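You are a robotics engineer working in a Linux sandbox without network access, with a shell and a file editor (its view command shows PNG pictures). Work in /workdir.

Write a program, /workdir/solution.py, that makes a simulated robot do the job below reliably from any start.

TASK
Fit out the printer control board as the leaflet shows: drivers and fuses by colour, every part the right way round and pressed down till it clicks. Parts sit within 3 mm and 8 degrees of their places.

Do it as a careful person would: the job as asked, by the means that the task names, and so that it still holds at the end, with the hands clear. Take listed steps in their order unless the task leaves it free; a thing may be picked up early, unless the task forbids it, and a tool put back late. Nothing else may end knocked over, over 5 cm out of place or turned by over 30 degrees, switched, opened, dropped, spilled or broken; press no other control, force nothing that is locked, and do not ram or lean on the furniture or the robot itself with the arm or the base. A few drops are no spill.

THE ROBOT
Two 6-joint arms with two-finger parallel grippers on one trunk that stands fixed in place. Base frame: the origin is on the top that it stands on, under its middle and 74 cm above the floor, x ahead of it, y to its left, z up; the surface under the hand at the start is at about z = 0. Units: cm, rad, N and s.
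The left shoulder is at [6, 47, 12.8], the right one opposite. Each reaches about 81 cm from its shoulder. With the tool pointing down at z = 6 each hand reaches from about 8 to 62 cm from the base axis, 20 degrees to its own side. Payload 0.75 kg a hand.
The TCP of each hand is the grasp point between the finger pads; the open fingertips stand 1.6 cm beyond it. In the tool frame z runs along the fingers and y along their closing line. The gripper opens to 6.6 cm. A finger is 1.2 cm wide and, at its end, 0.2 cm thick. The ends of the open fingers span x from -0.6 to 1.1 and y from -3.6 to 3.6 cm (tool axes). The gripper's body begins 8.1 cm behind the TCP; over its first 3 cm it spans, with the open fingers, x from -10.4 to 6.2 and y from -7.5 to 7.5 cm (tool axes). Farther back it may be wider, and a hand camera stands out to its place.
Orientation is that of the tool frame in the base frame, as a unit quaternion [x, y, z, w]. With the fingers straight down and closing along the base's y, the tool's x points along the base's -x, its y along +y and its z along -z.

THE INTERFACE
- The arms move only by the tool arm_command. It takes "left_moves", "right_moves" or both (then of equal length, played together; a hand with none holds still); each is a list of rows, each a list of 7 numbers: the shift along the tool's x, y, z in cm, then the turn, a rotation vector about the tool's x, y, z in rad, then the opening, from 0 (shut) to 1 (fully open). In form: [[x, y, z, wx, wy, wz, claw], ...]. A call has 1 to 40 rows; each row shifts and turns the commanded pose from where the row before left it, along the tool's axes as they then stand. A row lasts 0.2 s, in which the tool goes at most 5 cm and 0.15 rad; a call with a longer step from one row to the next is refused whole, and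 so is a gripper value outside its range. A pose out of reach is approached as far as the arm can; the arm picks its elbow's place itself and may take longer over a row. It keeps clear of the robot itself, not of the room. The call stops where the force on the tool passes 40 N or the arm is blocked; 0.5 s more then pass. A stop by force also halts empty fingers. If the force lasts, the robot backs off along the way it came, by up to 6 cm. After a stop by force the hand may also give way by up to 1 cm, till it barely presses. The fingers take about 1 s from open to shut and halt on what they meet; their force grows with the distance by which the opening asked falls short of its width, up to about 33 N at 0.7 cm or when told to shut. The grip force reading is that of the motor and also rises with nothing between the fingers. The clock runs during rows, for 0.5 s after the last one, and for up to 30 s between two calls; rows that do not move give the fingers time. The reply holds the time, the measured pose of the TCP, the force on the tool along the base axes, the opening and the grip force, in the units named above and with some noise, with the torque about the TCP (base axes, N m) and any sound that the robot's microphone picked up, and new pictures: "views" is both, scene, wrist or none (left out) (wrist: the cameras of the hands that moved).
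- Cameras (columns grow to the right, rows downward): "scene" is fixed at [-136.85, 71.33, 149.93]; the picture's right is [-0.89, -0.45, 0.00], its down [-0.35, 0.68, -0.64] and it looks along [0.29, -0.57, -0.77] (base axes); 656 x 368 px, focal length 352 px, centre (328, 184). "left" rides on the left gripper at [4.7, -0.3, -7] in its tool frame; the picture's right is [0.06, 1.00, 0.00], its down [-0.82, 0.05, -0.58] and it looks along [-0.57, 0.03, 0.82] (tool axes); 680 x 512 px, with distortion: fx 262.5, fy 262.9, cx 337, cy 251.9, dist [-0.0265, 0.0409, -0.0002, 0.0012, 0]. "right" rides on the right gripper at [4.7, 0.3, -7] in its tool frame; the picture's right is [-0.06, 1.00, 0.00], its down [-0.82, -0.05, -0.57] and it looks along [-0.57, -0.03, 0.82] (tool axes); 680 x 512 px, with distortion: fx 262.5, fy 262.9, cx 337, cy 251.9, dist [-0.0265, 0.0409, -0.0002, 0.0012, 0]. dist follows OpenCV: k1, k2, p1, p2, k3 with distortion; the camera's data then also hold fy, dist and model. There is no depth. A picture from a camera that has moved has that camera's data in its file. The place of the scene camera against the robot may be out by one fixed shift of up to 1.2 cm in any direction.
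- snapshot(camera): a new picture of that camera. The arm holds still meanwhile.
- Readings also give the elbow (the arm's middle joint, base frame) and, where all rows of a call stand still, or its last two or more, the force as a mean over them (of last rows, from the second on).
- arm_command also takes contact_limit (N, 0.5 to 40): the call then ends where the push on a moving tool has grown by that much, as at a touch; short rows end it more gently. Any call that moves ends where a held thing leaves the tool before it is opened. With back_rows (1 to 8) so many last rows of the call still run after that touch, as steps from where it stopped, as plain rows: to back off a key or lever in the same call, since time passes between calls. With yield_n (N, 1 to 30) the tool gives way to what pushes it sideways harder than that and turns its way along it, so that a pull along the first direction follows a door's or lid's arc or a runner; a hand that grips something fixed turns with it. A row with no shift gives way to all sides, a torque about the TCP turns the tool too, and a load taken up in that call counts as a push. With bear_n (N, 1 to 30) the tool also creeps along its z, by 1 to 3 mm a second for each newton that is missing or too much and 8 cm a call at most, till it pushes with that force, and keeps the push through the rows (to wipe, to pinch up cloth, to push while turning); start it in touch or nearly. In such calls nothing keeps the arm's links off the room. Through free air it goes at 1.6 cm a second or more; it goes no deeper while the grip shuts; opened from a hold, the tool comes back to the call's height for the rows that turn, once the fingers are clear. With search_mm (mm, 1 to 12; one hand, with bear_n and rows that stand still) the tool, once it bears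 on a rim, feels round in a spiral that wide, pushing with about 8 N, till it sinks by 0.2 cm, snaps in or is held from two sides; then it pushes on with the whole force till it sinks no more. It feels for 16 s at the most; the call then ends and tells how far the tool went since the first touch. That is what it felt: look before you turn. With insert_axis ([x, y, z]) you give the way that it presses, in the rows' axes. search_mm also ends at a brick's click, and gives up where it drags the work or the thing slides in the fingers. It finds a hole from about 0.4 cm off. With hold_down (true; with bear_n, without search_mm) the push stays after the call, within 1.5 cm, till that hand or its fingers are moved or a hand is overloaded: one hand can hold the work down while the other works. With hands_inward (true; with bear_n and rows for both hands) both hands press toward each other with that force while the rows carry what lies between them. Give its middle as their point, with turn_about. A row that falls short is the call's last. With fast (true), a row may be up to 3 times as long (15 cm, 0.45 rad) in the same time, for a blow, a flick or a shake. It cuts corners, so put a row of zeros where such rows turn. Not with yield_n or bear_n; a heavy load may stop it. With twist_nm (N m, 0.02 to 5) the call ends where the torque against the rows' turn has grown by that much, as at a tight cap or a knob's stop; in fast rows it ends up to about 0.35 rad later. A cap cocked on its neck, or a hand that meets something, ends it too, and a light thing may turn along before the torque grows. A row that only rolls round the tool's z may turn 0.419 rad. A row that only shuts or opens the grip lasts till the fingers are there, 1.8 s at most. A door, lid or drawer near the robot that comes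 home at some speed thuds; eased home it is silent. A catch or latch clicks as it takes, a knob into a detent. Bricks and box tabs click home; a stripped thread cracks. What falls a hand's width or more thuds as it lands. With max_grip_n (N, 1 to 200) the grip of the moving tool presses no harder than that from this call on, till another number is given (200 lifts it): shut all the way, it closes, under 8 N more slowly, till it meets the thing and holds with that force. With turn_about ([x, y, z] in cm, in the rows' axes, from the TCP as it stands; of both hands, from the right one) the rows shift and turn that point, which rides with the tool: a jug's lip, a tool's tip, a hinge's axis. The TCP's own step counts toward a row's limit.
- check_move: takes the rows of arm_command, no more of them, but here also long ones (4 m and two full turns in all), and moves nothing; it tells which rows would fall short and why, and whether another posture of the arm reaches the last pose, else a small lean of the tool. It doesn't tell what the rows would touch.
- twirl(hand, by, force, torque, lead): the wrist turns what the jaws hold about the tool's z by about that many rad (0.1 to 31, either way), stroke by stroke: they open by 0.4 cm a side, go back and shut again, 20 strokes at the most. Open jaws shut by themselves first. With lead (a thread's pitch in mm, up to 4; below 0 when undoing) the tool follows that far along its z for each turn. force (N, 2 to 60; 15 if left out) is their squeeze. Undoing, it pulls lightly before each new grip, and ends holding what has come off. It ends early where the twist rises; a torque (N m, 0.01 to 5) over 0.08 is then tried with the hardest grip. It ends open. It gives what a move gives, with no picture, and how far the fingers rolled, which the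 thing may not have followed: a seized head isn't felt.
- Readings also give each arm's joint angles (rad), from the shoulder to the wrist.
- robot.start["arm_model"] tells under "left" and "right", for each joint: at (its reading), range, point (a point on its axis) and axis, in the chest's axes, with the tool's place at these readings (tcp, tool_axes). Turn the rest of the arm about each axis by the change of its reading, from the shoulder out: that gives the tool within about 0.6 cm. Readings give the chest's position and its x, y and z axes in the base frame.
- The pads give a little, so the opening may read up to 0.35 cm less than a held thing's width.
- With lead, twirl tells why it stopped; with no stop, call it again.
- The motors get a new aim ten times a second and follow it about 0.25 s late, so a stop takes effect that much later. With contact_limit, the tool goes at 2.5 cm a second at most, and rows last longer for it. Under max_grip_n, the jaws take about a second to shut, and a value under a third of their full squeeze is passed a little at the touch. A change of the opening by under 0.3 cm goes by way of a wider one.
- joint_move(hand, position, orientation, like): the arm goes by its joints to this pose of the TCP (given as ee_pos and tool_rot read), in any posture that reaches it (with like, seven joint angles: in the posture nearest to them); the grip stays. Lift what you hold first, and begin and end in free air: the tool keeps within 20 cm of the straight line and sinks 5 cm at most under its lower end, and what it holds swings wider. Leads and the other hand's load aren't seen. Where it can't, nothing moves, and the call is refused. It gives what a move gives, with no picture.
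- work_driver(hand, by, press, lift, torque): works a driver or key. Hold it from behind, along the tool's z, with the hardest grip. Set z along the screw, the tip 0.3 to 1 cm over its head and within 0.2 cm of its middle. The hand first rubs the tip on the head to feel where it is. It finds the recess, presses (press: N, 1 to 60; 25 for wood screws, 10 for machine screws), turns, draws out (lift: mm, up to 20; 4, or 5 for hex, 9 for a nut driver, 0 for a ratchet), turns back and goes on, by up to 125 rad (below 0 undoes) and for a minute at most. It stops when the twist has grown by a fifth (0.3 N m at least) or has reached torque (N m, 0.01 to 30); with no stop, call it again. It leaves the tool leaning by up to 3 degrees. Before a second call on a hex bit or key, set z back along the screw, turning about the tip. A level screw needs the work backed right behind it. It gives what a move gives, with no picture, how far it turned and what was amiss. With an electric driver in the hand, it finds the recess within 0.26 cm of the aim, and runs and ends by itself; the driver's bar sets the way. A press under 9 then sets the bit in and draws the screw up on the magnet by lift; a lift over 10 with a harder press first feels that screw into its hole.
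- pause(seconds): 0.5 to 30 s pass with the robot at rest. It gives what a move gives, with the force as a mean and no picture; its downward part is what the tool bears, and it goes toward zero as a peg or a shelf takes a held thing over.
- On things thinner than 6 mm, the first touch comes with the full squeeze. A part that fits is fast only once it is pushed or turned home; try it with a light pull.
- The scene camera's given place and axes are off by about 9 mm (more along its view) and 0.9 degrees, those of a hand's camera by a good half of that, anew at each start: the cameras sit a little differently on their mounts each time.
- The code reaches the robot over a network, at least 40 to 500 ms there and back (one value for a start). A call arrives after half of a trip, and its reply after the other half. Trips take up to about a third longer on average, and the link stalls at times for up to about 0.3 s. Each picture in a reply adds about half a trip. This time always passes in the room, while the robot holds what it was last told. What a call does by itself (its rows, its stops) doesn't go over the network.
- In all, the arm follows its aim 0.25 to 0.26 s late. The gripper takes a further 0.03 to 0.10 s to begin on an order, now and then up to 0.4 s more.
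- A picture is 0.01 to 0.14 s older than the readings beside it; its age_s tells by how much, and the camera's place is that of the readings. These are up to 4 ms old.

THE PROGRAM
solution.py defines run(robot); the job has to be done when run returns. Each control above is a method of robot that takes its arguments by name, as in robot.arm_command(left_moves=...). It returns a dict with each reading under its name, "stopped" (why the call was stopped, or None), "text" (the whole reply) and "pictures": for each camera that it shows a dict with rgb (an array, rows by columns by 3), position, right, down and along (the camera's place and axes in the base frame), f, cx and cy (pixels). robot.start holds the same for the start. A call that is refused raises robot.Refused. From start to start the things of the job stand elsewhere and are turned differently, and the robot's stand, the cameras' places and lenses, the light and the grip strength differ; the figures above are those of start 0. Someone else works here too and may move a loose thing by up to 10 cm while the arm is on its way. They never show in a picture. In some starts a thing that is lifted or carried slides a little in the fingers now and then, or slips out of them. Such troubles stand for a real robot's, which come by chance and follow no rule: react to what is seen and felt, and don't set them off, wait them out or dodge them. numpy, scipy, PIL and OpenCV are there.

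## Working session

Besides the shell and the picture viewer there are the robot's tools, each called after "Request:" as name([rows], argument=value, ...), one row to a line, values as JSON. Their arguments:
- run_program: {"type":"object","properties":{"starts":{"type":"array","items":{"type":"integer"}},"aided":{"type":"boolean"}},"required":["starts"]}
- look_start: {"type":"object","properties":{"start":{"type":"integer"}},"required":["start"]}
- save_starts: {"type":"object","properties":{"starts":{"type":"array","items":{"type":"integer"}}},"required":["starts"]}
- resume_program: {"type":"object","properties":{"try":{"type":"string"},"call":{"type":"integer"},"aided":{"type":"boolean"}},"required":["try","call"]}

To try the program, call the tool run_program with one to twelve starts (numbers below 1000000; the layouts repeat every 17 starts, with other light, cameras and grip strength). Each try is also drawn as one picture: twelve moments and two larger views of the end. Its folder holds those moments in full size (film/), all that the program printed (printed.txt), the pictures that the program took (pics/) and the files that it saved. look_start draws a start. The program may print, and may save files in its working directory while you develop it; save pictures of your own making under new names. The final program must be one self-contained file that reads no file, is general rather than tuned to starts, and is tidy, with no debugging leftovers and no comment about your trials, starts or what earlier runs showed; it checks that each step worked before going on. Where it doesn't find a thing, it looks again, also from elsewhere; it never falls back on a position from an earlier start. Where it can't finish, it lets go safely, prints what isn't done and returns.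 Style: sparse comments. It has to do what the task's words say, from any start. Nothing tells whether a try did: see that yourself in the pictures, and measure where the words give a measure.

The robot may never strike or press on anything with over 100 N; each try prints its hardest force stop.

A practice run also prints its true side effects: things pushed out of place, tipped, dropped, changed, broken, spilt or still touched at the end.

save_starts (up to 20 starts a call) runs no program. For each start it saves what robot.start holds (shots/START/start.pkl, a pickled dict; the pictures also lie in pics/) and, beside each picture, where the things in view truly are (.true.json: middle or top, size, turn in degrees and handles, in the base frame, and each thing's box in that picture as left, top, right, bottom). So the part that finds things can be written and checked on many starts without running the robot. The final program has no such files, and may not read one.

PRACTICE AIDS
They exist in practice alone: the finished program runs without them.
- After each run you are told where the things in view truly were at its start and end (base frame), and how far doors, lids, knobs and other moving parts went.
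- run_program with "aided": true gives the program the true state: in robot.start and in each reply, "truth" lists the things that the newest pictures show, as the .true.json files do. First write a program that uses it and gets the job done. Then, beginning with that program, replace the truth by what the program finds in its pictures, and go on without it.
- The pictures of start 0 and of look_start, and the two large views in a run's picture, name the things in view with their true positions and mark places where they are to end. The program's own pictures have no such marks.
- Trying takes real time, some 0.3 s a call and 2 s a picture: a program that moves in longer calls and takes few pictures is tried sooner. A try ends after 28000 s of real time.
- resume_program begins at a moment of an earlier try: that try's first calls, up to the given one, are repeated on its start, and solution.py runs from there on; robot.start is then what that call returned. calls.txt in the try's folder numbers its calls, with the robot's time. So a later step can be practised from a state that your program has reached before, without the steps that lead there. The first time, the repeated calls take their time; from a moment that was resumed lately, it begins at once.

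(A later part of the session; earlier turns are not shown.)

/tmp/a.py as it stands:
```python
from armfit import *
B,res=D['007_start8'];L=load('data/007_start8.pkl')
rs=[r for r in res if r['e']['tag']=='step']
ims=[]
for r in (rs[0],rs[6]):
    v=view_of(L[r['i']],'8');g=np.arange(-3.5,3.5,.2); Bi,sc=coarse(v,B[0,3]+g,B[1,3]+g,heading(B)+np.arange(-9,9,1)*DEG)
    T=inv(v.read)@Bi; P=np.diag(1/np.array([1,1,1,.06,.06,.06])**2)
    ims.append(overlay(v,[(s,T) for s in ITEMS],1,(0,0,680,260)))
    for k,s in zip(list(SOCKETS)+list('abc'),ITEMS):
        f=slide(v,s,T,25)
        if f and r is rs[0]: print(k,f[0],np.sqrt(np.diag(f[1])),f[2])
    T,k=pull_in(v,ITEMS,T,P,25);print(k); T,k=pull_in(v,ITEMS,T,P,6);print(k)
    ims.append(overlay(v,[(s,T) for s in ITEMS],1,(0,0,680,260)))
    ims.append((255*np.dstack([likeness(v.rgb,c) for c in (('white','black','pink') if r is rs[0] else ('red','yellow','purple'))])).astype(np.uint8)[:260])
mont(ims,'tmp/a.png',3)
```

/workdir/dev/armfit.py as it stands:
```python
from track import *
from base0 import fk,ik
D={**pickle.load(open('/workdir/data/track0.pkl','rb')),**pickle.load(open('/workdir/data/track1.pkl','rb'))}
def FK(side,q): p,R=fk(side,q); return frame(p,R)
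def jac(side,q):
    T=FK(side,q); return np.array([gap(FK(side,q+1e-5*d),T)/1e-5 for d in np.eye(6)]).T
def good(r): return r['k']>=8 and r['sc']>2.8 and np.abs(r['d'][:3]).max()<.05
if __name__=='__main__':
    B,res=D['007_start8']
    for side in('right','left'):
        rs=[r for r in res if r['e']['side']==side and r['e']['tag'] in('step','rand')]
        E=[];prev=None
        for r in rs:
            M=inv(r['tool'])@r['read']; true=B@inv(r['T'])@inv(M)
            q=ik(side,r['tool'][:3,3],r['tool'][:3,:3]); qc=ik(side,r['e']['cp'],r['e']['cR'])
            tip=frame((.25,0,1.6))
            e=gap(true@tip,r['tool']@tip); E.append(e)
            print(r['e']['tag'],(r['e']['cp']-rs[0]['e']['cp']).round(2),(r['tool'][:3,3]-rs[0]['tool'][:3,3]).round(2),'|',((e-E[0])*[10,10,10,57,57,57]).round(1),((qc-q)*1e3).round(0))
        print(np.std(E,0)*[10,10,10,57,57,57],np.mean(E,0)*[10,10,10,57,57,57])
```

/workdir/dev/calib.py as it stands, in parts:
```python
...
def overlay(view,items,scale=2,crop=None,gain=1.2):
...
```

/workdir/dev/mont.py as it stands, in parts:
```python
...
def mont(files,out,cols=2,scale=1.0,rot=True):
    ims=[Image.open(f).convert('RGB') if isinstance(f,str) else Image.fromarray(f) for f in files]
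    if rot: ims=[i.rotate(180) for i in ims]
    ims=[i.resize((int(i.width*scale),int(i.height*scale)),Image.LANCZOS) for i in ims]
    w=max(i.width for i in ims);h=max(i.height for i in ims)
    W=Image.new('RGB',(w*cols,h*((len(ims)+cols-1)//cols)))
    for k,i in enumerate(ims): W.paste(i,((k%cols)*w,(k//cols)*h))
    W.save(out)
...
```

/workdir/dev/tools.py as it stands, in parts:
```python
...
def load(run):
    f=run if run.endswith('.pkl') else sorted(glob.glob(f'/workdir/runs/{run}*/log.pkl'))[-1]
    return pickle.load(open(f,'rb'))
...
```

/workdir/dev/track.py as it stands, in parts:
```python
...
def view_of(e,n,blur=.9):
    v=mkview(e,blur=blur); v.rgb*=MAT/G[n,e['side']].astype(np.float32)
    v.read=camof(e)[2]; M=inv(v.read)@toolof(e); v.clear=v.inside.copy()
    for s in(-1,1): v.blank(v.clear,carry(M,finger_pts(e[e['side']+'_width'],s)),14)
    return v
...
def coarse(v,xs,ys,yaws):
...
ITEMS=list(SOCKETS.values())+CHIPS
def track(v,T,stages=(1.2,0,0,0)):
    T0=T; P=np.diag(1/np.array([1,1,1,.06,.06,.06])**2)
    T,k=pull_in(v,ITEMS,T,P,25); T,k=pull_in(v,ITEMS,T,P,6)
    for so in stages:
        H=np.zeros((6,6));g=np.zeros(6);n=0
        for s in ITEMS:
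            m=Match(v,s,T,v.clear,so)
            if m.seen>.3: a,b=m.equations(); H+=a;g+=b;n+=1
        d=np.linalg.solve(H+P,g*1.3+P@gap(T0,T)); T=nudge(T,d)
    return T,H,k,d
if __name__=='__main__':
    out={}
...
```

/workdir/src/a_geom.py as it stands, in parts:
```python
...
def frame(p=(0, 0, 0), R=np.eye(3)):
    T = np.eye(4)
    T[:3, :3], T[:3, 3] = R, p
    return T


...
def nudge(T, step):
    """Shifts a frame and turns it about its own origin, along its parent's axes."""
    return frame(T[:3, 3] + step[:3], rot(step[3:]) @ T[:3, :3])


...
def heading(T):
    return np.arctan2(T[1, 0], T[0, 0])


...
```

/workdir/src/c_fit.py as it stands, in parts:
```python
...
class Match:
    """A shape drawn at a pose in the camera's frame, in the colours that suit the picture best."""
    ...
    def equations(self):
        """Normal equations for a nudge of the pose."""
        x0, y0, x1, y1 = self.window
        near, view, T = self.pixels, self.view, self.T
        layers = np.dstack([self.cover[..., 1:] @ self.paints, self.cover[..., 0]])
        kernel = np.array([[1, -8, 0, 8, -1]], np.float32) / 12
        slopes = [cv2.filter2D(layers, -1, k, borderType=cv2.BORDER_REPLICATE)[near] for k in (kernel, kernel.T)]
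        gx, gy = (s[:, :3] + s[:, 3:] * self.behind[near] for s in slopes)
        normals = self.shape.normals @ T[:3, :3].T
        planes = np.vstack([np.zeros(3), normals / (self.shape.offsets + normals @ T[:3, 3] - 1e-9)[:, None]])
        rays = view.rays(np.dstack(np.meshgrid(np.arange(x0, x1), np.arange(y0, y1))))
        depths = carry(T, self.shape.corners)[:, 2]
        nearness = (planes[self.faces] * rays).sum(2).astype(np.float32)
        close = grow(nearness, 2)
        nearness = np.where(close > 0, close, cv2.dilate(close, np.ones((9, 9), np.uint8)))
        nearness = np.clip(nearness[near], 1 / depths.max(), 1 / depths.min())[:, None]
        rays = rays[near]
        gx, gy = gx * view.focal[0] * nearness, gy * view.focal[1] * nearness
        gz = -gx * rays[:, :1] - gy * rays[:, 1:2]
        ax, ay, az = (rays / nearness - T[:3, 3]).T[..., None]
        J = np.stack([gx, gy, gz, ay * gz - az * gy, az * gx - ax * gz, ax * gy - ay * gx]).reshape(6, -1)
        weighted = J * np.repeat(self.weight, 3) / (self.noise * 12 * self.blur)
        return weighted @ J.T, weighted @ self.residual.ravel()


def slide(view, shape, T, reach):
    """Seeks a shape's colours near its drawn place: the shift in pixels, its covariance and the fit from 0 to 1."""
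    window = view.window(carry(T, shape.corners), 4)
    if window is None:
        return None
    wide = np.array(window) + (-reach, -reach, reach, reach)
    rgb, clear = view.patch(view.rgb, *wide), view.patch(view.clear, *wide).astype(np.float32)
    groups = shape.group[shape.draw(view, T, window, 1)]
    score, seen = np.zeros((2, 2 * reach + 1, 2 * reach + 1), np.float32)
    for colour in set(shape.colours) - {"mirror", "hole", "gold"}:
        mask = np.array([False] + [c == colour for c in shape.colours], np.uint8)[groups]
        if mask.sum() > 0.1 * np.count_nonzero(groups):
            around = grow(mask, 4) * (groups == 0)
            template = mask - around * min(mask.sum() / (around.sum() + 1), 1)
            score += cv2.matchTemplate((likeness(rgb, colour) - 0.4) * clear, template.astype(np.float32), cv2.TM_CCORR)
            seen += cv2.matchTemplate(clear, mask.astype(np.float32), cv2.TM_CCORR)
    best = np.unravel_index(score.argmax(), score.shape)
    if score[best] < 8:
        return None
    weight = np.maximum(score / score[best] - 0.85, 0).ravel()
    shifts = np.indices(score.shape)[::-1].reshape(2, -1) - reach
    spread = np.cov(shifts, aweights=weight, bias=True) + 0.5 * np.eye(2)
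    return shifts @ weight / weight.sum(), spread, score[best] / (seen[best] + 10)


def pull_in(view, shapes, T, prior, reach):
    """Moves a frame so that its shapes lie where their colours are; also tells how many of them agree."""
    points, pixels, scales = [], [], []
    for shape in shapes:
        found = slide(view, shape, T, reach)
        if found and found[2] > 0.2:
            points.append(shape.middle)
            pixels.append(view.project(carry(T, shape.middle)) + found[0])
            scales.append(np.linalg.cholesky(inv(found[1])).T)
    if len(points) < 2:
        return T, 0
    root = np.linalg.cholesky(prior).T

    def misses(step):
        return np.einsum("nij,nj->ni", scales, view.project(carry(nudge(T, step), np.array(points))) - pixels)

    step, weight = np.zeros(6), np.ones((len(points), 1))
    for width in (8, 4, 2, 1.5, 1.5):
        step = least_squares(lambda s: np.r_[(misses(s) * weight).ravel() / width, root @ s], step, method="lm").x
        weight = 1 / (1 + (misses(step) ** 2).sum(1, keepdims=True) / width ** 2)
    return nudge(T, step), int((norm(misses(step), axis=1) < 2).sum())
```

View /workdir/tmp/a.png

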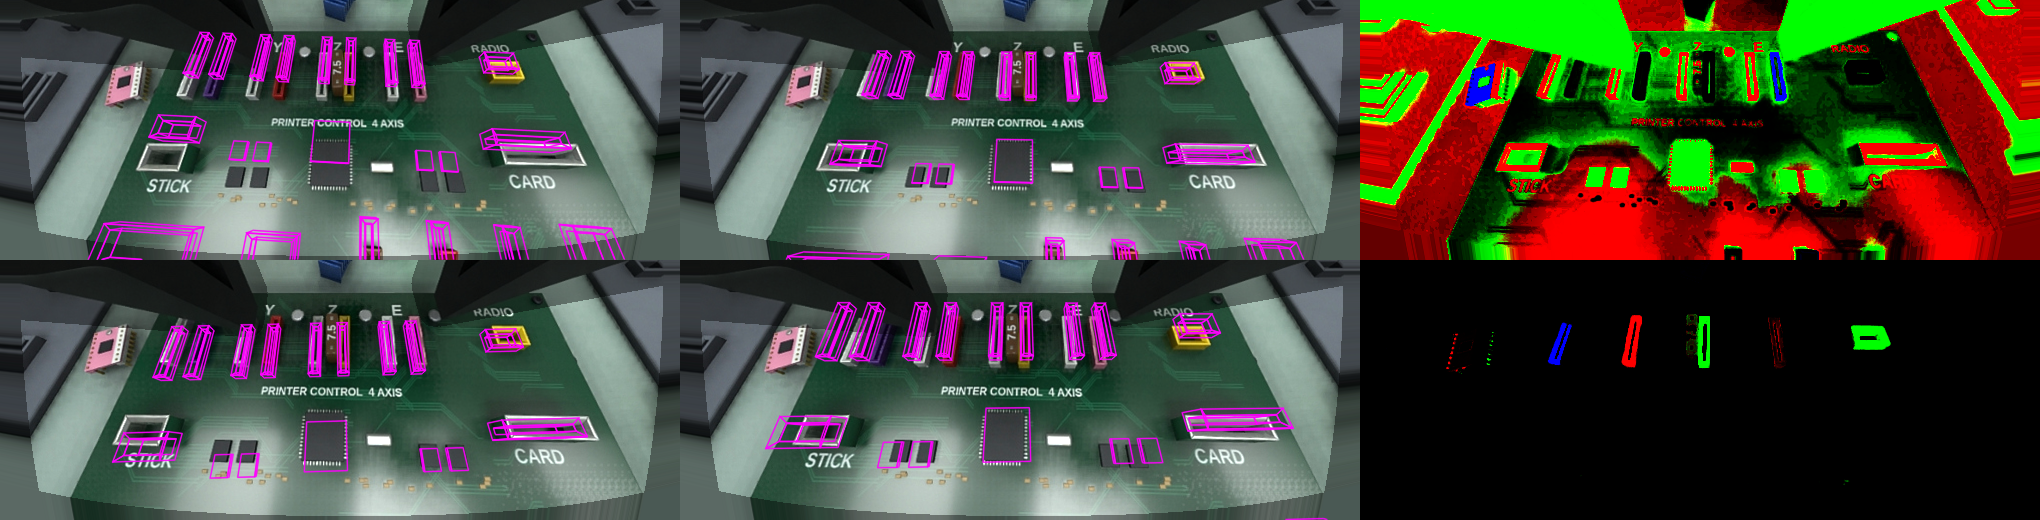

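```bash
cd /workdir; sed -i 's/(around.sum() + 1), 1)/(around.sum() + 1), 1.0)/' src/c_fit.py; ./py /tmp/a.py
time (./py dev/track.py 0 & ./py dev/track.py 1; wait) | tail -4;./py dev/armfit.py | sed 's/  */ /g' | awk 'NR<=49 || NR>=97'
```

```text
purple driver [  7.576 -21.996] [1.212 1.597] 0.46519578
red driver [  4.742 -18.581] [0.876 1.411] 0.7319803
yellow driver [  2.193 -15.426] [0.81  1.393] 0.6919768
pink driver [ -1.174 -13.704] [0.802 1.372] 0.6500434
brown fuse [ -3.983 -24.763] [1.063 0.825] 0.35055974
red fuse [ -9.643 -24.87 ] [1.275 0.783] 0.43948692
blue fuse [-10.125 -24.395] [9.323 1.005] 1.4730506
radio [-6.396 -9.453] [1.495 0.867] 0.7353434
wide plug [ -4.636 -25.   ] [6.1   0.707] 2.012399
narrow plug [  0.096 -23.641] [13.953  0.892] 4.019046
relay [  8.872 -19.017] [12.543  1.901] 0.92
stick [ 10.097 -25.   ] [1.101 0.707] 0.40361053
card [-14.125 -11.029] [2.402 1.392] 0.47573027
a [  0.106 -20.163] [1.295 2.816] 0.5466434
b [  2.849 -24.851] [0.977 0.792] 0.8187805
c [ -5.361 -20.63 ] [1.021 1.143] 0.43655387
6
11
10
10
a/006_start7.pkl [24.8 -4. ] -89.0 9 9 8 10 9 5 10 2 6 8 7 5 13 14 3 3 12 12
a/006_start8.pkl [25.2 -2. ] -93.0 11 9 10 10 12 8 11 8 8 11 8 6 14 14 5 9 12 9
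a/006_start9.pkl [23.6 -5.2] -93.0 8 8 6 12 10 6 7 10 7 10 6 4 15 14 5 8 14 10
a/007_start8.pkl [23.6 -4.4] -95.0 15 15 15 15 15 15 11 6 9 7 9 9 10 9 10 9 9 8 10 9
step [0. 0. 0.] [0. 0. 0.] | [0. 0. 0. 0. 0. 0.] [-1. 11. 4. 3. -7. -0.]
step [0. 0. 0.] [-0.01 -0.02 -0.11] | [-3.1 -0.2 0.8 1.3 -3. 1. ] [-1. 11. -1. 2. -1. 0.]
step [0. 0. 0.] [-0.02 -0.05 -0.18] | [-3.2 0.8 1.1 -0.9 -3. 0.4] [-1. 10. -2. 3. -1. -0.]
step [0.1 0. 0. ] [ 0. -0.06 -0.3 ] | [-3.1 -0.2 0.7 1.4 -2.5 1.1] [-2. 9. -3. 2. -0. -1.]
step [0.2 0. 0. ] [ 0.14 -0.12 -0.31] | [-2.1 2. -0. -3.1 -3. -0.6] [-1. 10. -5. 2. 1. 1.]
step [0.4 0. 0. ] [ 0.36 -0.22 -0.39] | [-4.7 2.2 2.3 -4.4 -5.1 -1.8] [ 0. 10. -9. 3. 2. -1.]
step [0.6 0. 0. ] [ 0.51 -0.19 -0.37] | [-3.6 -1. -2.3 1.2 -6.1 0. ] [-1. 9. -7. 4. -1. -3.]
step [1. 0. 0.] [ 0.94 -0.19 -0.38] | [-3.6 -1. -1.9 0.1 -5.8 0.2] [-1. 9. -6. 4. -1. -0.]
step [0.9 0. 0. ] [ 0.96 -0.16 -0.37] | [-3.2 -1.2 -2.2 0.6 -5.4 -0.2] [ 1. 7. -3. 3. -0. 3.]
step [0.8 0. 0. ] [ 0.97 -0.15 -0.37] | [-2.5 -1.4 -2.6 1. -4.5 0.1] [ 3. 5. -0. 3. -2. 4.]
step [0.6 0. 0. ] [ 0.89 -0.12 -0.4 ] | [-3.3 -0.7 -2.2 -0.3 -6. -0.2] [ 5. 2. 4. 3. -3. 6.]
step [0.4 0. 0. ] [ 0.68 -0.07 -0.42] | [-2.6 -1.3 -2.6 1.2 -4.8 0. ] [ 5. -1. 9. 2. -7. 4.]
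step [0. 0. 0.] [ 0.22 -0.11 -0.68] | [-3.4 -0.6 -2.1 0.9 -6.6 0.1] [ 4. -8. 11. 2. -12. 6.]
step [0. 0.1 0. ] [ 0.22 -0.11 -0.68] | [-3.4 1.9 -0.2 -3.3 -5. -1.1] [ 6. -3. 4. 1. -7. 7.]
step [0. 0.2 0. ] [ 0.09 -0.05 -0.68] | [-2.2 2. -0.9 -3. -2.8 -0.5] [ 4. -0. -1. 1. -5. 5.]
step [0. 0.4 0. ] [ 0.16 0.17 -0.43] | [-2.1 2.2 -0.9 -3.9 -3.7 -0.7] [ 4. 6. -2. 2. -2. 6.]
step [0. 0.6 0. ] [ 0.22 0.33 -0.33] | [-3.9 -0.6 -2.4 0.7 -8. 0.2] [ 5. 9. -4. 3. -1. 6.]
step [0. 1. 0.] [ 0.18 0.72 -0.29] | [-2.2 2.1 -0.3 -3.8 -3.9 -1.3] [ 5. 10. -5. 3. -1. 6.]
step [0. 0.9 0. ] [ 0.18 0.74 -0.28] | [-1.2 2.5 -0.4 -4.1 -2.6 -1. ] [ 4. 7. 1. 3. -4. 5.]
step [0. 0.8 0. ] [ 0.18 0.74 -0.31] | [-1.7 2.6 -0.3 -4.4 -3.5 -1. ] [ 3. 3. 6. 3. -5. 4.]
step [0. 0.6 0. ] [ 0.1 0.57 -0.61] | [-1.3 2.6 -1.6 -3.9 -2.4 -0.7] [ 1. -5. 8. 2. -7. 3.]
step [0. 0.4 0. ] [ 0.03 0.42 -0.83] | [-2.7 1.7 -1.3 -2.6 -4.4 -0.3] [ -0. -10. 11. 2. -8. 1.]
step [0. 0. 0.] [-0.14 0.03 -1.29] | [-4. 1.8 -0.8 -2.1 -5.8 -0. ] [ -4. -21. 12. 3. -10. -3.]
step [0. 0. 0.15] [-0.13 0.01 -1.21] | [-5.6 0.3 2.2 1.7 -5.2 1.6] [ -4. -19. 7. 4. -4. -3.]
step [0. 0. 0.3] [-0.12 0. -1.16] | [-6.8 0.9 0.6 1.2 -6.9 2.1] [ -4. -20. 5. 4. -1. -3.]
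step [0. 0. 0.6] [-0.18 -0.12 -0.98] | [-4.2 0.1 0.4 0.5 -3.4 0.3] [ -3. -21. 1. 2. -2. -2.]
step [0. 0. 0.9] [-0.23 -0.2 -0.75] | [-4.4 -0.2 -2.2 1.5 -7. 0.5] [ -4. -19. -3. 3. -0. -2.]
step [0. 0. 1.5] [-0.26 -0.29 -0.24] | [-4.2 -0.4 -2.5 1.1 -6.3 0.3] [ -3. -18. -8. 2. 1. -1.]
step [0. 0. 1.35] [-0.25 -0.28 -0.21] | [-3.8 0.5 -0.6 -0.6 -4.6 -0.2] [ -3. -17. -4. 2. -5. -1.]
step [0. 0. 1.2] [-0.21 -0.24 -0.17] | [-4.4 -0.3 -1.8 1.3 -5.9 0.2] [ -2. -14. -3. 2. -5. -1.]
step [0. 0. 0.9] [-0.15 -0.14 -0.15] | [-3.9 -0.3 -0.1 0.4 -3.7 -0.3] [ -2. -11. 4. 2. -10. -1.]
step [0. 0. 0.6] [-0.1 0.02 -0.13] | [-2.2 0.6 -1. -0.3 -1.7 -0. ] [ -3. -7. 9. 2. -10. -1.]
step [0. 0. 0.] [-0.06 0.08 -0.37] | [-3.4 -0.3 1.4 1.7 -3.5 1. ] [-3. 0. 9. 2. -8. -1.]
rand [ 0.04 -0.05 0.22] [-0.02 0.03 -0.55] | [-1.4 0.4 -0.5 0. -0.4 0.8] [-1. -7. 6. -3. -3. -1.]
rand [ 0.46 0.33 -0.25] [ 0.33 0.15 -0.64] | [-3.8 -0.8 -2.5 0.9 -6.3 0.4] [ -2. 11. -11. 3. 4. -2.]
rand [-0.81 -0.08 -0.44] [-0.76 -0.2 -1.85] | [-4.5 -0.2 1.4 2.1 -8. -0.6] [ -0. -19. 4. 5. -2. -3.]
rand [ 0.14 0.36 -0.04] [-0.11 -0.2 -1.79] | [-6.1 0. 0.1 -0.1 -7.4 -0.4] [ -1. -13. -17. 3. 2. -5.]
rand [ 0.32 0.03 -0.26] [ 0.14 -0.19 -1.15] | [-4.9 2.5 -1.2 -4.4 -6.7 -1.5] [ -2. 2. -12. 1. 6. -2.]
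rand [-0.35 -0.07 -0.06] [-0.23 -0.25 -1.4 ] | [-4.2 0.4 0.5 -0.5 -3.3 0.4] [ 0. -17. 4. 10. -2. -7.]
rand [-0.23 -0.05 0.27] [-0.22 -0.22 -0.99] | [-4.6 0.4 2.9 -0.5 -4.4 0.4] [ 0. -12. -2. 3. 2. -11.]
rand [0.47 0.27 0.09] [ 0.38 -0.04 -0.31] | [-4.6 2. 1.9 -3.8 -4.8 -1.5] [ -0. 18. -22. 4. 14. -9.]
rand [0.63 0.46 0.13] [ 0.63 0.23 -0.27] | [-3.2 -1.3 -2.6 0.8 -6.9 0.1] [ 2. 11. -10. -0. 4. -4.]
rand [-0.45 0.14 0.15] [-0.48 0.06 -1.21] | [-3.9 1.4 -0.4 -1. -5.8 0.3] [ 1. -19. 6. -3. -4. 0.]
rand [-0.15 -0.41 0.61] [-0.36 -0.73 -1.05] | [-6.2 1.3 -2.3 -0.1 -7. -0. ] [ -3. -14. -14. 4. 8. -2.]
rand [0.55 0.46 0.22] [ 0.43 0.3 -0.14] | [-4.6 2.1 1.5 -5. -5.7 -1.8] [ -0. 11. -10. -2. 3. -6.]
rand [ 0.35 -0.22 0.64] [ 0.19 -0.29 -0.68] | [-3.4 2. -1.1 -3.7 -4. -0.9] [ -1. -16. 3. -3. -4. -1.]
rand [0.02 0.7 0.07] [ 0.01 0.36 -0.24] | [-3.4 0.8 -1.8 -1.9 -8. -0.3] [ 1. 10. -6. 4. -7. 2.]
rand [-0.45 0.22 0.2 ] [-0.27 0.07 -1.2 ] | [-5.1 0. 1.8 0.5 -4.9 -0.4] [ 3. -19. 4. 4. -1. -6.]
[1.333 1.22 1.505 2.12 1.881 0.796] [ 0.74 -1.935 -2.838 0.461 0.566 -0.895]
rand [-0.45 0.22 0.2 ] [-0.28 0.51 -0.3 ] | [ 1. 0.6 -3.2 -0.8 0.4 -0.2] [ 3. 2. -9. 8. 1. -2.]
[0.632 0.562 0.81 0.562 1.115 0.211] [ -4.593 -23.991 -3.135 -3.542 1.609 -5.214]
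real	1m12.102s
user	1m55.230s
sys	0m0.326s
```

```bash
cd /workdir; cat > /tmp/a.py <<'E'
from armfit import *
B,res=D['007_start8'];L=load('data/007_start8.pkl')
rs=[r for r in res if r['e']['tag']=='step']
ims=[]
for r in (rs[0],rs[6],rs[18]):
    v=view_of(L[r['i']],'8');g=np.arange(-3.5,3.5,.2); Bi,sc=coarse(v,B[0,3]+g,B[1,3]+g,heading(B)+np.arange(-9,9,1)*DEG)
    T=inv(v.read)@Bi; P=np.diag(1/np.array([1,1,1,.06,.06,.06])**2)
    M=inv(r['tool'])@r['read'];tip=frame((.25,0,1.6))
    err=lambda T:(gap(B@inv(T)@inv(M)@tip,r['tool']@tip)*[10,10,10,57,57,57]).round(1)
    for re in(30,20,10,5,5):
        T,k=pull_in(v,ITEMS,T,P,re);print(k,err(T))
    ims.append(overlay(v,[(s,T) for s in ITEMS],1.45,(0,0,680,220)))
    for it in range(8):
        H=P.copy();g=np.zeros(6)
        for s in ITEMS:
            m=Match(v,s,T,v.clear,0)
            if m.seen>.3: a,b=m.equations(); H+=a;g+=b
        T=nudge(T,np.linalg.solve(H,g*1.3))
        if it%2: print('m',err(T))
    ims.append(overlay(v,[(s,T) for s in ITEMS],1.45,(0,0,680,220)))
mont(ims,'tmp/a.png',2)
E
./py /tmp/a.py
```

```text
10 [ 2.3 -2.6 -0.4  1.3  2.  -0.7]
12 [ 1.7 -2.3 -1.4  0.8  0.6 -0.8]
13 [ 1.4 -2.3 -1.5  0.8  0.1 -0.9]
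13 [ 1.2 -2.4 -1.5  1.  -0.3 -0.8]
13 [ 1.1 -2.4 -1.5  1.  -0.4 -0.9]
m [ 1.  -2.7 -2.3  1.4 -0.9 -0.8]
m [ 0.7 -3.2 -3.2  2.1 -2.1 -0.8]
m [ 0.4 -3.4 -3.5  2.4 -3.4 -0.8]
m [ 0.1 -3.7 -3.7  2.7 -4.1 -0.8]
10 [ 1.1 -2.4 -3.6  0.7  1.  -0.8]
10 [ 1.2 -2.6 -3.6  1.1  1.2 -0.7]
8 [ 1.1 -2.7 -3.5  1.3  1.1 -0.7]
9 [ 0.9 -2.7 -3.4  1.3  0.6 -0.7]
9 [ 0.7 -2.7 -3.3  1.3  0.3 -0.7]
m [ 0.9 -2.9 -3.9  1.6  0.3 -0.7]
m [ 0.7 -3.4 -4.5  2.3 -0.4 -0.7]
m [ 0.2 -3.7 -4.8  2.8 -1.5 -0.7]
m [ 0.  -3.8 -5.1  3.  -2.2 -0.6]
6 [ 1.  -0.8 -1.7 -2.1  0.4 -1.7]
9 [ 1.7 -1.  -2.2 -1.6  0.6 -1.4]
9 [ 1.9 -1.4 -2.9 -0.9  0.7 -1.2]
10 [ 2.  -1.9 -3.4 -0.1  1.1 -1.2]
9 [ 2.4 -2.  -3.4  0.1  1.6 -1. ]
m [ 2.9 -1.5 -3.7 -0.4  2.6 -1.1]
m [ 3.8 -0.8 -4.  -1.3  4.  -1.2]
m [ 4.4 -0.  -4.2 -2.1  5.  -1.4]
m [ 4.9  0.4 -4.2 -2.7  5.7 -1.7]
```

View /workdir/tmp/a.png

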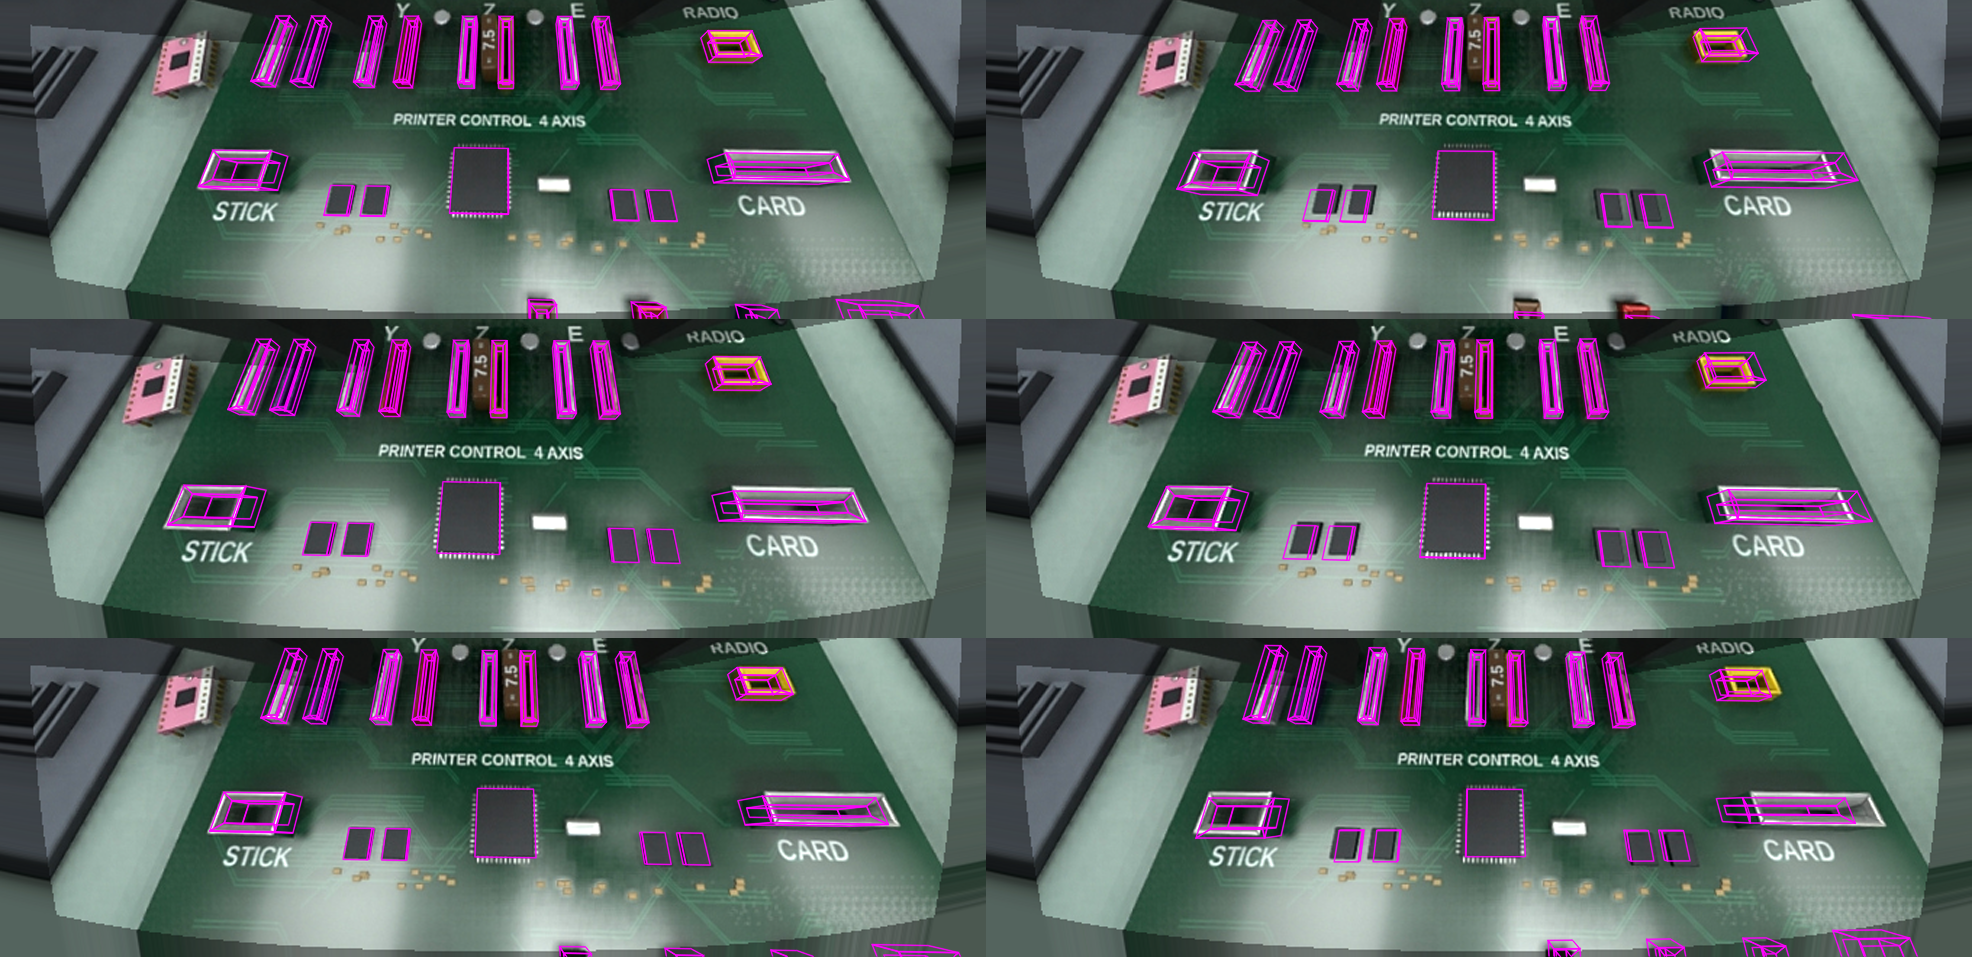

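```bash
cd /workdir; sed -i 's/return weighted @ J.T, weighted @ self.residual.ravel()/return weighted @ J.T, -weighted @ self.residual.ravel()/' src/c_fit.py; ./py /tmp/a.py | grep m
sed -i 's/T,k=pull_in(v,ITEMS,T,P,25); /T,k=pull_in(v,ITEMS,T,P,30); T,k=pull_in(v,ITEMS,T,P,15); /' dev/track.py
time (./py dev/track.py 0 & ./py dev/track.py 1; wait) | tail -4;./py dev/armfit.py | sed 's/  */ /g' | awk 'NR<=49 || NR>=97'
```

```text
m [ 1.1 -2.3 -0.9  0.9 -0.2 -0.9]
m [ 0.7 -2.5 -0.5  1.2 -0.7 -0.8]
m [ 0.4 -2.7 -0.2  1.5 -1.1 -0.8]
m [ 0.3 -2.8 -0.1  1.5 -1.2 -0.7]
m [ 0.4 -2.7 -2.7  1.4 -0.1 -0.6]
m [ 0.  -2.9 -2.2  1.6 -0.6 -0.6]
m [-0.2 -2.9 -2.1  1.6 -0.9 -0.7]
m [-0.3 -2.9 -2.   1.6 -1.  -0.7]
m [ 1.9 -2.3 -3.1  0.6  0.7 -0.9]
m [ 1.4 -2.5 -2.7  1.  -0.1 -0.8]
m [ 1.  -2.8 -2.2  1.4 -0.7 -0.7]
m [ 0.8 -2.9 -2.1  1.6 -0.9 -0.7]
a/006_start7.pkl [24.8 -4. ] -89.0 9 9 10 12 9 6 9 4 6 8 7 6 13 14 3 3 13 12
a/006_start8.pkl [25.2 -2. ] -93.0 11 9 10 10 12 7 11 8 8 11 8 7 13 15 6 9 12 9
a/006_start9.pkl [23.6 -5.2] -93.0 8 7 5 13 10 6 8 8 5 10 6 4 15 14 5 8 13 10
a/007_start8.pkl [23.6 -4.4] -95.0 15 15 15 15 15 15 13 11 12 11 9 9 10 9 10 9 9 8 10 9
step [0. 0. 0.] [0. 0. 0.] | [0. 0. 0. 0. 0. 0.] [-1. 11. 4. 3. -7. -0.]
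step [0. 0. 0.] [-0.01 -0.02 -0.11] | [ 0. 0.3 -2.4 -0.1 0.6 -0. ] [-1. 11. -1. 2. -1. 0.]
step [0. 0. 0.] [-0.02 -0.05 -0.18] | [-0.8 -0.1 -1.5 0.4 -0.6 0.1] [-1. 10. -2. 3. -1. -0.]
step [0.1 0. 0. ] [ 0. -0.06 -0.3 ] | [-0.3 0.3 -2.5 -0.1 0.6 0. ] [-2. 9. -3. 2. -0. -1.]
step [0.2 0. 0. ] [ 0.14 -0.12 -0.31] | [-0.4 0.5 -1.8 -0.9 0.6 -0.3] [-1. 10. -5. 2. 1. 1.]
step [0.4 0. 0. ] [ 0.36 -0.22 -0.39] | [-2.6 1.5 -0.4 -2.4 -1.6 -1. ] [ 0. 10. -9. 3. 2. -1.]
step [0.6 0. 0. ] [ 0.51 -0.19 -0.37] | [-1.6 -0.3 -1.2 0.5 -1.2 0.1] [-1. 9. -7. 4. -1. -3.]
step [1. 0. 0.] [ 0.94 -0.19 -0.38] | [-0.2 -0.7 -3.4 -0.4 1.6 -0.1] [-1. 9. -6. 4. -1. -0.]
step [0.9 0. 0. ] [ 0.96 -0.16 -0.37] | [-0.5 -0.7 -2.4 -0. 0.1 0.1] [ 1. 7. -3. 3. -0. 3.]
step [0.8 0. 0. ] [ 0.97 -0.15 -0.37] | [-1. -1.1 -1.6 0.6 -0.9 0.2] [ 3. 5. -0. 3. -2. 4.]
step [0.6 0. 0. ] [ 0.89 -0.12 -0.4 ] | [ 0.5 -0.6 -3.5 -0.4 1.7 -0.1] [ 5. 2. 4. 3. -3. 6.]
step [0.4 0. 0. ] [ 0.68 -0.07 -0.42] | [-1.1 -1. -1.2 0.7 -1.3 0.1] [ 5. -1. 9. 2. -7. 4.]
step [0. 0. 0.] [ 0.22 -0.11 -0.68] | [-0.6 -0.3 -1.5 0.4 -0.6 0.1] [ 4. -8. 11. 2. -12. 6.]
step [0. 0.1 0. ] [ 0.22 -0.11 -0.68] | [-1. 0.7 -1.3 -1.3 -0.5 -0.5] [ 6. -3. 4. 1. -7. 7.]
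step [0. 0.2 0. ] [ 0.09 -0.05 -0.68] | [-0.1 0.4 -2.9 -0.6 1.3 -0.1] [ 4. -0. -1. 1. -5. 5.]
step [0. 0.4 0. ] [ 0.16 0.17 -0.43] | [-0.1 0.2 -2.6 -1. 0.7 -0.4] [ 4. 6. -2. 2. -2. 6.]
step [0. 0.6 0. ] [ 0.22 0.33 -0.33] | [-0.6 -0.2 -1.6 0.3 -0.8 0.1] [ 5. 9. -4. 3. -1. 6.]
step [0. 1. 0.] [ 0.18 0.72 -0.29] | [-0.6 0.6 -1.5 -1.3 -0.9 -0.5] [ 5. 10. -5. 3. -1. 6.]
step [0. 0.9 0. ] [ 0.18 0.74 -0.28] | [-0.4 0.7 -1.6 -1.4 -0.7 -0.5] [ 4. 7. 1. 3. -4. 5.]
step [0. 0.8 0. ] [ 0.18 0.74 -0.31] | [-0.4 0.7 -1.4 -1.2 -0.8 -0.5] [ 3. 3. 6. 3. -5. 4.]
step [0. 0.6 0. ] [ 0.1 0.57 -0.61] | [ 0.6 0.4 -2.7 -0.7 1.3 -0.2] [ 1. -5. 8. 2. -7. 3.]
step [0. 0.4 0. ] [ 0.03 0.42 -0.83] | [-0.4 0.5 -2.2 -0.7 0.3 -0.2] [ -0. -10. 11. 2. -8. 1.]
step [0. 0. 0.] [-0.14 0.03 -1.29] | [-1.4 0.4 -1.4 0.1 -1.5 -0.1] [ -4. -21. 12. 3. -10. -3.]
step [0. 0. 0.15] [-0.13 0.01 -1.21] | [-1.1 -0.1 -2.1 0.1 -0.6 -0. ] [ -4. -19. 7. 4. -4. -3.]
step [0. 0. 0.3] [-0.12 0. -1.16] | [-1.3 -0.1 -1.8 0.2 -1.1 -0. ] [ -4. -20. 5. 4. -1. -3.]
step [0. 0. 0.6] [-0.18 -0.12 -0.98] | [-1.2 0.1 -2. 0.3 -0.7 0. ] [ -3. -21. 1. 2. -2. -2.]
step [0. 0. 0.9] [-0.23 -0.2 -0.75] | [-1.9 -0. -1.4 1. -1.8 0.2] [ -4. -19. -3. 3. -0. -2.]
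step [0. 0. 1.5] [-0.26 -0.29 -0.24] | [-2. -0.2 -1.3 0.8 -1.9 0.2] [ -3. -18. -8. 2. 1. -1.]
step [0. 0. 1.35] [-0.25 -0.28 -0.21] | [-2. -0.3 -1.1 0.9 -1.8 0.2] [ -3. -17. -4. 2. -5. -1.]
step [0. 0. 1.2] [-0.21 -0.24 -0.17] | [-1.8 -0. -1.2 0.9 -1.6 0.2] [ -2. -14. -3. 2. -5. -1.]
step [0. 0. 0.9] [-0.15 -0.14 -0.15] | [-1.9 -0.3 -1.2 0.9 -1.8 0.2] [ -2. -11. 4. 2. -10. -1.]
step [0. 0. 0.6] [-0.1 0.02 -0.13] | [-1. 0.2 -1.8 0.3 -0.6 0. ] [ -3. -7. 9. 2. -10. -1.]
step [0. 0. 0.] [-0.06 0.08 -0.37] | [-0.1 0.6 -2. 0. 0.3 0. ] [-3. 0. 9. 2. -8. -1.]
rand [ 0.04 -0.05 0.22] [-0.02 0.03 -0.55] | [ 0.4 0.3 -2.8 -0.3 1.4 -0. ] [-1. -7. 6. -3. -3. -1.]
rand [ 0.46 0.33 -0.25] [ 0.33 0.15 -0.64] | [-1.2 -0.6 -1.9 0.6 -0.7 0.3] [ -2. 11. -11. 3. 4. -2.]
rand [-0.81 -0.08 -0.44] [-0.76 -0.2 -1.85] | [-0.7 0.3 -0.5 1.3 -1.8 0.1] [ -0. -19. 4. 5. -2. -3.]
rand [ 0.14 0.36 -0.04] [-0.11 -0.2 -1.79] | [-2.1 0.4 -1.5 -0.3 -1.4 -0.2] [ -1. -13. -17. 3. 2. -5.]
rand [ 0.32 0.03 -0.26] [ 0.14 -0.19 -1.15] | [-1.4 0.3 -2.1 -0.9 0.1 -0.4] [ -2. 2. -12. 1. 6. -2.]
rand [-0.35 -0.07 -0.06] [-0.23 -0.25 -1.4 ] | [-1. 0.1 -2.5 -0.1 0. -0. ] [ 0. -17. 4. 10. -2. -7.]
rand [-0.23 -0.05 0.27] [-0.22 -0.22 -0.99] | [-0.7 -0.1 -1.5 0.3 -0.1 0.1] [ 0. -12. -2. 3. 2. -11.]
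rand [0.47 0.27 0.09] [ 0.38 -0.04 -0.31] | [-2. 1.4 -1.1 -2. -0.8 -0.7] [ -0. 18. -22. 4. 14. -9.]
rand [0.63 0.46 0.13] [ 0.63 0.23 -0.27] | [ 0.1 -0.6 -2.6 -0. 0.3 0.1] [ 2. 11. -10. -0. 4. -4.]
rand [-0.45 0.14 0.15] [-0.48 0.06 -1.21] | [-1.1 -0.1 -1.2 0.7 -1.9 0.2] [ 1. -19. 6. -3. -4. 0.]
rand [-0.15 -0.41 0.61] [-0.36 -0.73 -1.05] | [-3.3 0.8 -2. 0.7 -2.2 0. ] [ -3. -14. -14. 4. 8. -2.]
rand [0.55 0.46 0.22] [ 0.43 0.3 -0.14] | [-2.5 0.4 -0.9 -2.1 -1.8 -1.1] [ -0. 11. -10. -2. 3. -6.]
rand [ 0.35 -0.22 0.64] [ 0.19 -0.29 -0.68] | [-0.9 0.6 -2.6 -1.3 0.3 -0.4] [ -1. -16. 3. -3. -4. -1.]
rand [0.02 0.7 0.07] [ 0.01 0.36 -0.24] | [ 0.1 -0.5 -2.3 -0.1 -0.1 -0. ] [ 1. 10. -6. 4. -7. 2.]
rand [-0.45 0.22 0.2 ] [-0.27 0.07 -1.2 ] | [-0.4 0.8 -2.1 0. 0.3 0.1] [ 3. -19. 4. 4. -1. -6.]
[0.848 0.539 0.722 0.854 1.028 0.297] [ 0.775 -2.264 -2.957 0.742 0.265 -0.902]
rand [-0.45 0.22 0.2 ] [-0.28 0.51 -0.3 ] | [ 0.7 0.2 -3.1 -0.2 0. 0. ] [ 3. 2. -9. 8. 1. -2.]
[0.522 0.322 0.563 0.191 0.396 0.107] [ -4.967 -24.165 -0.932 -3.269 1.366 -5.163]
real	1m16.167s
user	1m59.896s
sys	0m0.172s
```

```bash
cd /workdir; python - <<'E'
s=open('src/c_fit.py').read()
s=s.replace("(misses(s) * weight).ravel() / width,","(misses(s) * weight).ravel() * 2,")
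s=s.replace("weight = 1 / (1 + (misses(step) ** 2).sum(1, keepdims=True) / width ** 2)","weight = (1 + (misses(step) ** 2).sum(1, keepdims=True) / width ** 2) ** -0.75")
s=s.replace("for width in (8, 4, 2, 1.5, 1.5):","for width in (6, 4, 3, 2, 1.5, 1, 1):")
s=s.replace("np.zeros(6), np.ones((len(points), 1))","np.zeros(6), np.full((len(points), 1), 0.2)")
s=s.replace("""            seen += cv2""","""            whole += mask.sum()
            seen += cv2""").replace("""    for colour in set(shape.colours) -""","""    whole = 0
    for colour in set(shape.colours) -""").replace("if score[best] < 8:","if score[best] < 8 or seen[best] < 0.4 * whole:")
s+='''

def refine(view, shapes, T, prior, guess, clear=None, rounds=10, soften=0.0, foreign=None):
    """The pose near T at which the shapes look most like the picture, and what the picture tells about it."""
    clear = view.clear if clear is None else clear
    last, stride = np.zeros(6), 1.3
    for _ in range(rounds):
        matches = [Match(view, shape, T, clear, soften, foreign) for shape in shapes]
        matches = [match for match in matches if match.seen > 0.25]
        if not matches:
            return T, np.zeros((6, 6))
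        H, g = map(sum, zip(*(match.equations() for match in matches)))
        step = np.linalg.solve(H + prior, g + prior @ gap(guess, T))
        size = step @ (H + prior) @ step
        along = step @ (H + prior) @ last / np.sqrt(size * (last @ (H + prior) @ last) + 1e-12)
        stride = min(1.6 * stride, 4) if along > 0.7 else 1.3 if along > -0.3 else 0.8
        T, last = nudge(T, stride * step), step
        if size < 0.7:
            break
    return T, H
'''
open('src/c_fit.py','w').write(s)
s=open('dev/track.py').read()
a=s.index("    for so in stages:"); b=s.index("if __name__")
s=s[:a]+"    T,H=refine(v,ITEMS,T,P,T0,rounds=15)\n    return T,H,k,np.zeros(6)\n"+s[b:]
open('dev/track.py','w').write(s)
E
time (./py dev/track.py 0 & ./py dev/track.py 1; wait) | tail -4;./py dev/armfit.py | sed 's/  */ /g' | cut -d']' -f2- | awk 'NR<=49 || NR>=97'
```

```text
a/006_start6.pkl [29.2 -8.4] -89.0 14 12 14 8 15 13 10 8 5 14 14 9 7 14 9 12 10 4
a/006_start9.pkl [23.6 -5.2] -93.0 8 8 6 11 10 6 7 7 6 8 5 4 14 14 5 7 12 9
a/006_start8.pkl [25.2 -2. ] -93.0 10 9 9 9 11 7 11 8 7 10 6 5 13 13 5 8 11 8
a/007_start8.pkl [23.6 -4.4] -95.0 15 15 15 15 15 15 12 11 11 11 9 8 10 9 9 9 9 8 10 10
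 [0. 0. 0.] | [0. 0. 0. 0. 0. 0.] [-1. 11. 4. 3. -7. -0.]
 [-0.01 -0.02 -0.11] | [ 0.3 0.1 -2.3 0.3 0.8 0.1] [-1. 11. -1. 2. -1. 0.]
 [-0.02 -0.05 -0.18] | [ 0.3 0. -2.1 0.2 0.8 0.1] [-1. 10. -2. 3. -1. -0.]
 [ 0. -0.06 -0.3 ] | [ 0.3 0.1 -2.4 0.3 1.2 0.2] [-2. 9. -3. 2. -0. -1.]
 [ 0.14 -0.12 -0.31] | [ 0.4 -0.3 -2.2 0.4 1. 0.2] [-1. 10. -5. 2. 1. 1.]
 [ 0.36 -0.22 -0.39] | [ 0.1 -0.2 -2.5 0.4 1.1 0.3] [ 0. 10. -9. 3. 2. -1.]
 [ 0.51 -0.19 -0.37] | [-0.3 -0.1 -1.9 0.1 0.4 0.1] [-1. 9. -7. 4. -1. -3.]
 [ 0.94 -0.19 -0.38] | [ 1.4 -0.3 -4.5 -1. 3.7 -0.2] [-1. 9. -6. 4. -1. -0.]
 [ 0.96 -0.16 -0.37] | [ 0.2 -0.8 -2.2 0.2 0.6 0.1] [ 1. 7. -3. 3. -0. 3.]
 [ 0.97 -0.15 -0.37] | [ 0.2 -0.8 -2.3 0.2 0.6 0.1] [ 3. 5. -0. 3. -2. 4.]
 [ 0.89 -0.12 -0.4 ] | [ 0.2 -0.9 -2.2 0.3 0.6 0.1] [ 5. 2. 4. 3. -3. 6.]
 [ 0.68 -0.07 -0.42] | [ 0.3 -0.6 -2.1 0.2 0.5 0. ] [ 5. -1. 9. 2. -7. 4.]
 [ 0.22 -0.11 -0.68] | [ 0.2 -0. -1.9 0.1 0.2 -0. ] [ 4. -8. 11. 2. -12. 6.]
 [ 0.22 -0.11 -0.68] | [ 0.6 -0.2 -2.3 0.4 1.1 0.2] [ 6. -3. 4. 1. -7. 7.]
 [ 0.09 -0.05 -0.68] | [ 0.6 -0.1 -2.9 0.5 1.4 0.2] [ 4. -0. -1. 1. -5. 5.]
 [ 0.16 0.17 -0.43] | [ 0.1 -0.3 -2.5 0. 0.2 -0. ] [ 4. 6. -2. 2. -2. 6.]
 [ 0.22 0.33 -0.33] | [ 1. -0.3 -2.3 0.4 1.1 0.2] [ 5. 9. -4. 3. -1. 6.]
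 [ 0.18 0.72 -0.29] | [ 1.2 -0.4 -2.4 0.5 1.2 0.3] [ 5. 10. -5. 3. -1. 6.]
 [ 0.18 0.74 -0.28] | [ 1.3 -0.4 -2.3 0.5 1.2 0.3] [ 4. 7. 1. 3. -4. 5.]
 [ 0.18 0.74 -0.31] | [ 1.1 -0.2 -2.1 0.3 0.9 0.2] [ 3. 3. 6. 3. -5. 4.]
 [ 0.1 0.57 -0.61] | [ 0.6 0.1 -2.2 0.1 0.4 0. ] [ 1. -5. 8. 2. -7. 3.]
 [ 0.03 0.42 -0.83] | [ 0.2 0.2 -2.2 0.1 0.3 0. ] [ -0. -10. 11. 2. -8. 1.]
 [-0.14 0.03 -1.29] | [-0.3 0.9 -2.1 -0.5 -0.6 -0.3] [ -4. -21. 12. 3. -10. -3.]
 [-0.13 0.01 -1.21] | [-0.4 0.4 -2.6 -0.5 -0.6 -0.3] [ -4. -19. 7. 4. -4. -3.]
 [-0.12 0. -1.16] | [-0.3 0.1 -2.2 0. -0.3 -0.1] [ -4. -20. 5. 4. -1. -3.]
 [-0.18 -0.12 -0.98] | [ 0.2 0.2 -2.6 0.2 1. 0.1] [ -3. -21. 1. 2. -2. -2.]
 [-0.23 -0.2 -0.75] | [ 0.4 0.6 -3.1 -0. 1.4 0. ] [ -4. -19. -3. 3. -0. -2.]
 [-0.26 -0.29 -0.24] | [-0.3 0.1 -2.3 0.3 0.4 0.2] [ -3. -18. -8. 2. 1. -1.]
 [-0.25 -0.28 -0.21] | [-0.3 0.1 -2.2 0.3 0.4 0.2] [ -3. -17. -4. 2. -5. -1.]
 [-0.21 -0.24 -0.17] | [-0.1 0.4 -2.3 0.2 0.6 0.1] [ -2. -14. -3. 2. -5. -1.]
 [-0.15 -0.14 -0.15] | [-0.1 0.1 -2.4 0.3 0.6 0.1] [ -2. -11. 4. 2. -10. -1.]
 [-0.1 0.02 -0.13] | [-0. 0.2 -2.4 0.2 0.7 0.1] [ -3. -7. 9. 2. -10. -1.]
 [-0.06 0.08 -0.37] | [ 0.1 0.6 -1.9 0.1 0.2 0. ] [-3. 0. 9. 2. -8. -1.]
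 [-0.02 0.03 -0.55] | [ 0.6 0. -2.3 0.3 1.1 0.1] [-1. -7. 6. -3. -3. -1.]
 [ 0.33 0.15 -0.64] | [-0.2 -0.3 -2.4 0.2 0.5 0.3] [ -2. 11. -11. 3. 4. -2.]
 [-0.76 -0.2 -1.85] | [ 1. 0.8 -1.6 0.5 0.3 0.1] [ -0. -19. 4. 5. -2. -3.]
 [-0.11 -0.2 -1.79] | [-0.9 0.8 -2.3 -0.8 -0.7 -0.3] [ -1. -13. -17. 3. 2. -5.]
 [ 0.14 -0.19 -1.15] | [-0.6 -0. -2.4 0.1 0.3 -0. ] [ -2. 2. -12. 1. 6. -2.]
 [-0.23 -0.25 -1.4 ] | [ 0.4 0.5 -3.3 -0.7 1.7 -0.1] [ 0. -17. 4. 10. -2. -7.]
 [-0.22 -0.22 -0.99] | [ 0.4 0.1 -2. 0.1 1. 0.1] [ 0. -12. -2. 3. 2. -11.]
 [ 0.38 -0.04 -0.31] | [-0.8 0.1 -2.1 0.1 0.1 0.1] [ -0. 18. -22. 4. 14. -9.]
 [ 0.63 0.23 -0.27] | [ 0.5 -0.7 -2.4 0.1 0.6 0.1] [ 2. 11. -10. -0. 4. -4.]
 [-0.48 0.06 -1.21] | [ 1. 0.3 -2.6 -0.1 0.9 -0. ] [ 1. -19. 6. -3. -4. 0.]
 [-0.36 -0.73 -1.05] | [-1.7 1. -2.7 0.6 0.2 -0. ] [ -3. -14. -14. 4. 8. -2.]
 [ 0.43 0.3 -0.14] | [-0.2 -0.9 -2.4 0.1 0.4 0. ] [ -0. 11. -10. -2. 3. -6.]
 [ 0.19 -0.29 -0.68] | [ 0.4 -0.2 -3.4 0.3 1.4 0.3] [ -1. -16. 3. -3. -4. -1.]
 [ 0.01 0.36 -0.24] | [ 0.9 -0.6 -2.4 0.2 0.9 0.2] [ 1. 10. -6. 4. -7. 2.]
 [-0.27 0.07 -1.2 ] | [-0.2 1.3 -2.2 -0.5 -0.8 -0.2] [ 3. -19. 4. 4. -1. -6.]
 [ 0.238 -2.792 -2.363 1.669 -0.814 -0.671]
 [-0.28 0.51 -0.3 ] | [ 0.7 0.2 -3.2 -0.2 -0. 0. ] [ 3. 2. -9. 8. 1. -2.]
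 [ -5.183 -24.229 -0.598 -3.07 1.212 -5.07 ]
real	1m25.418s
user	2m13.278s
sys	0m0.235s
```

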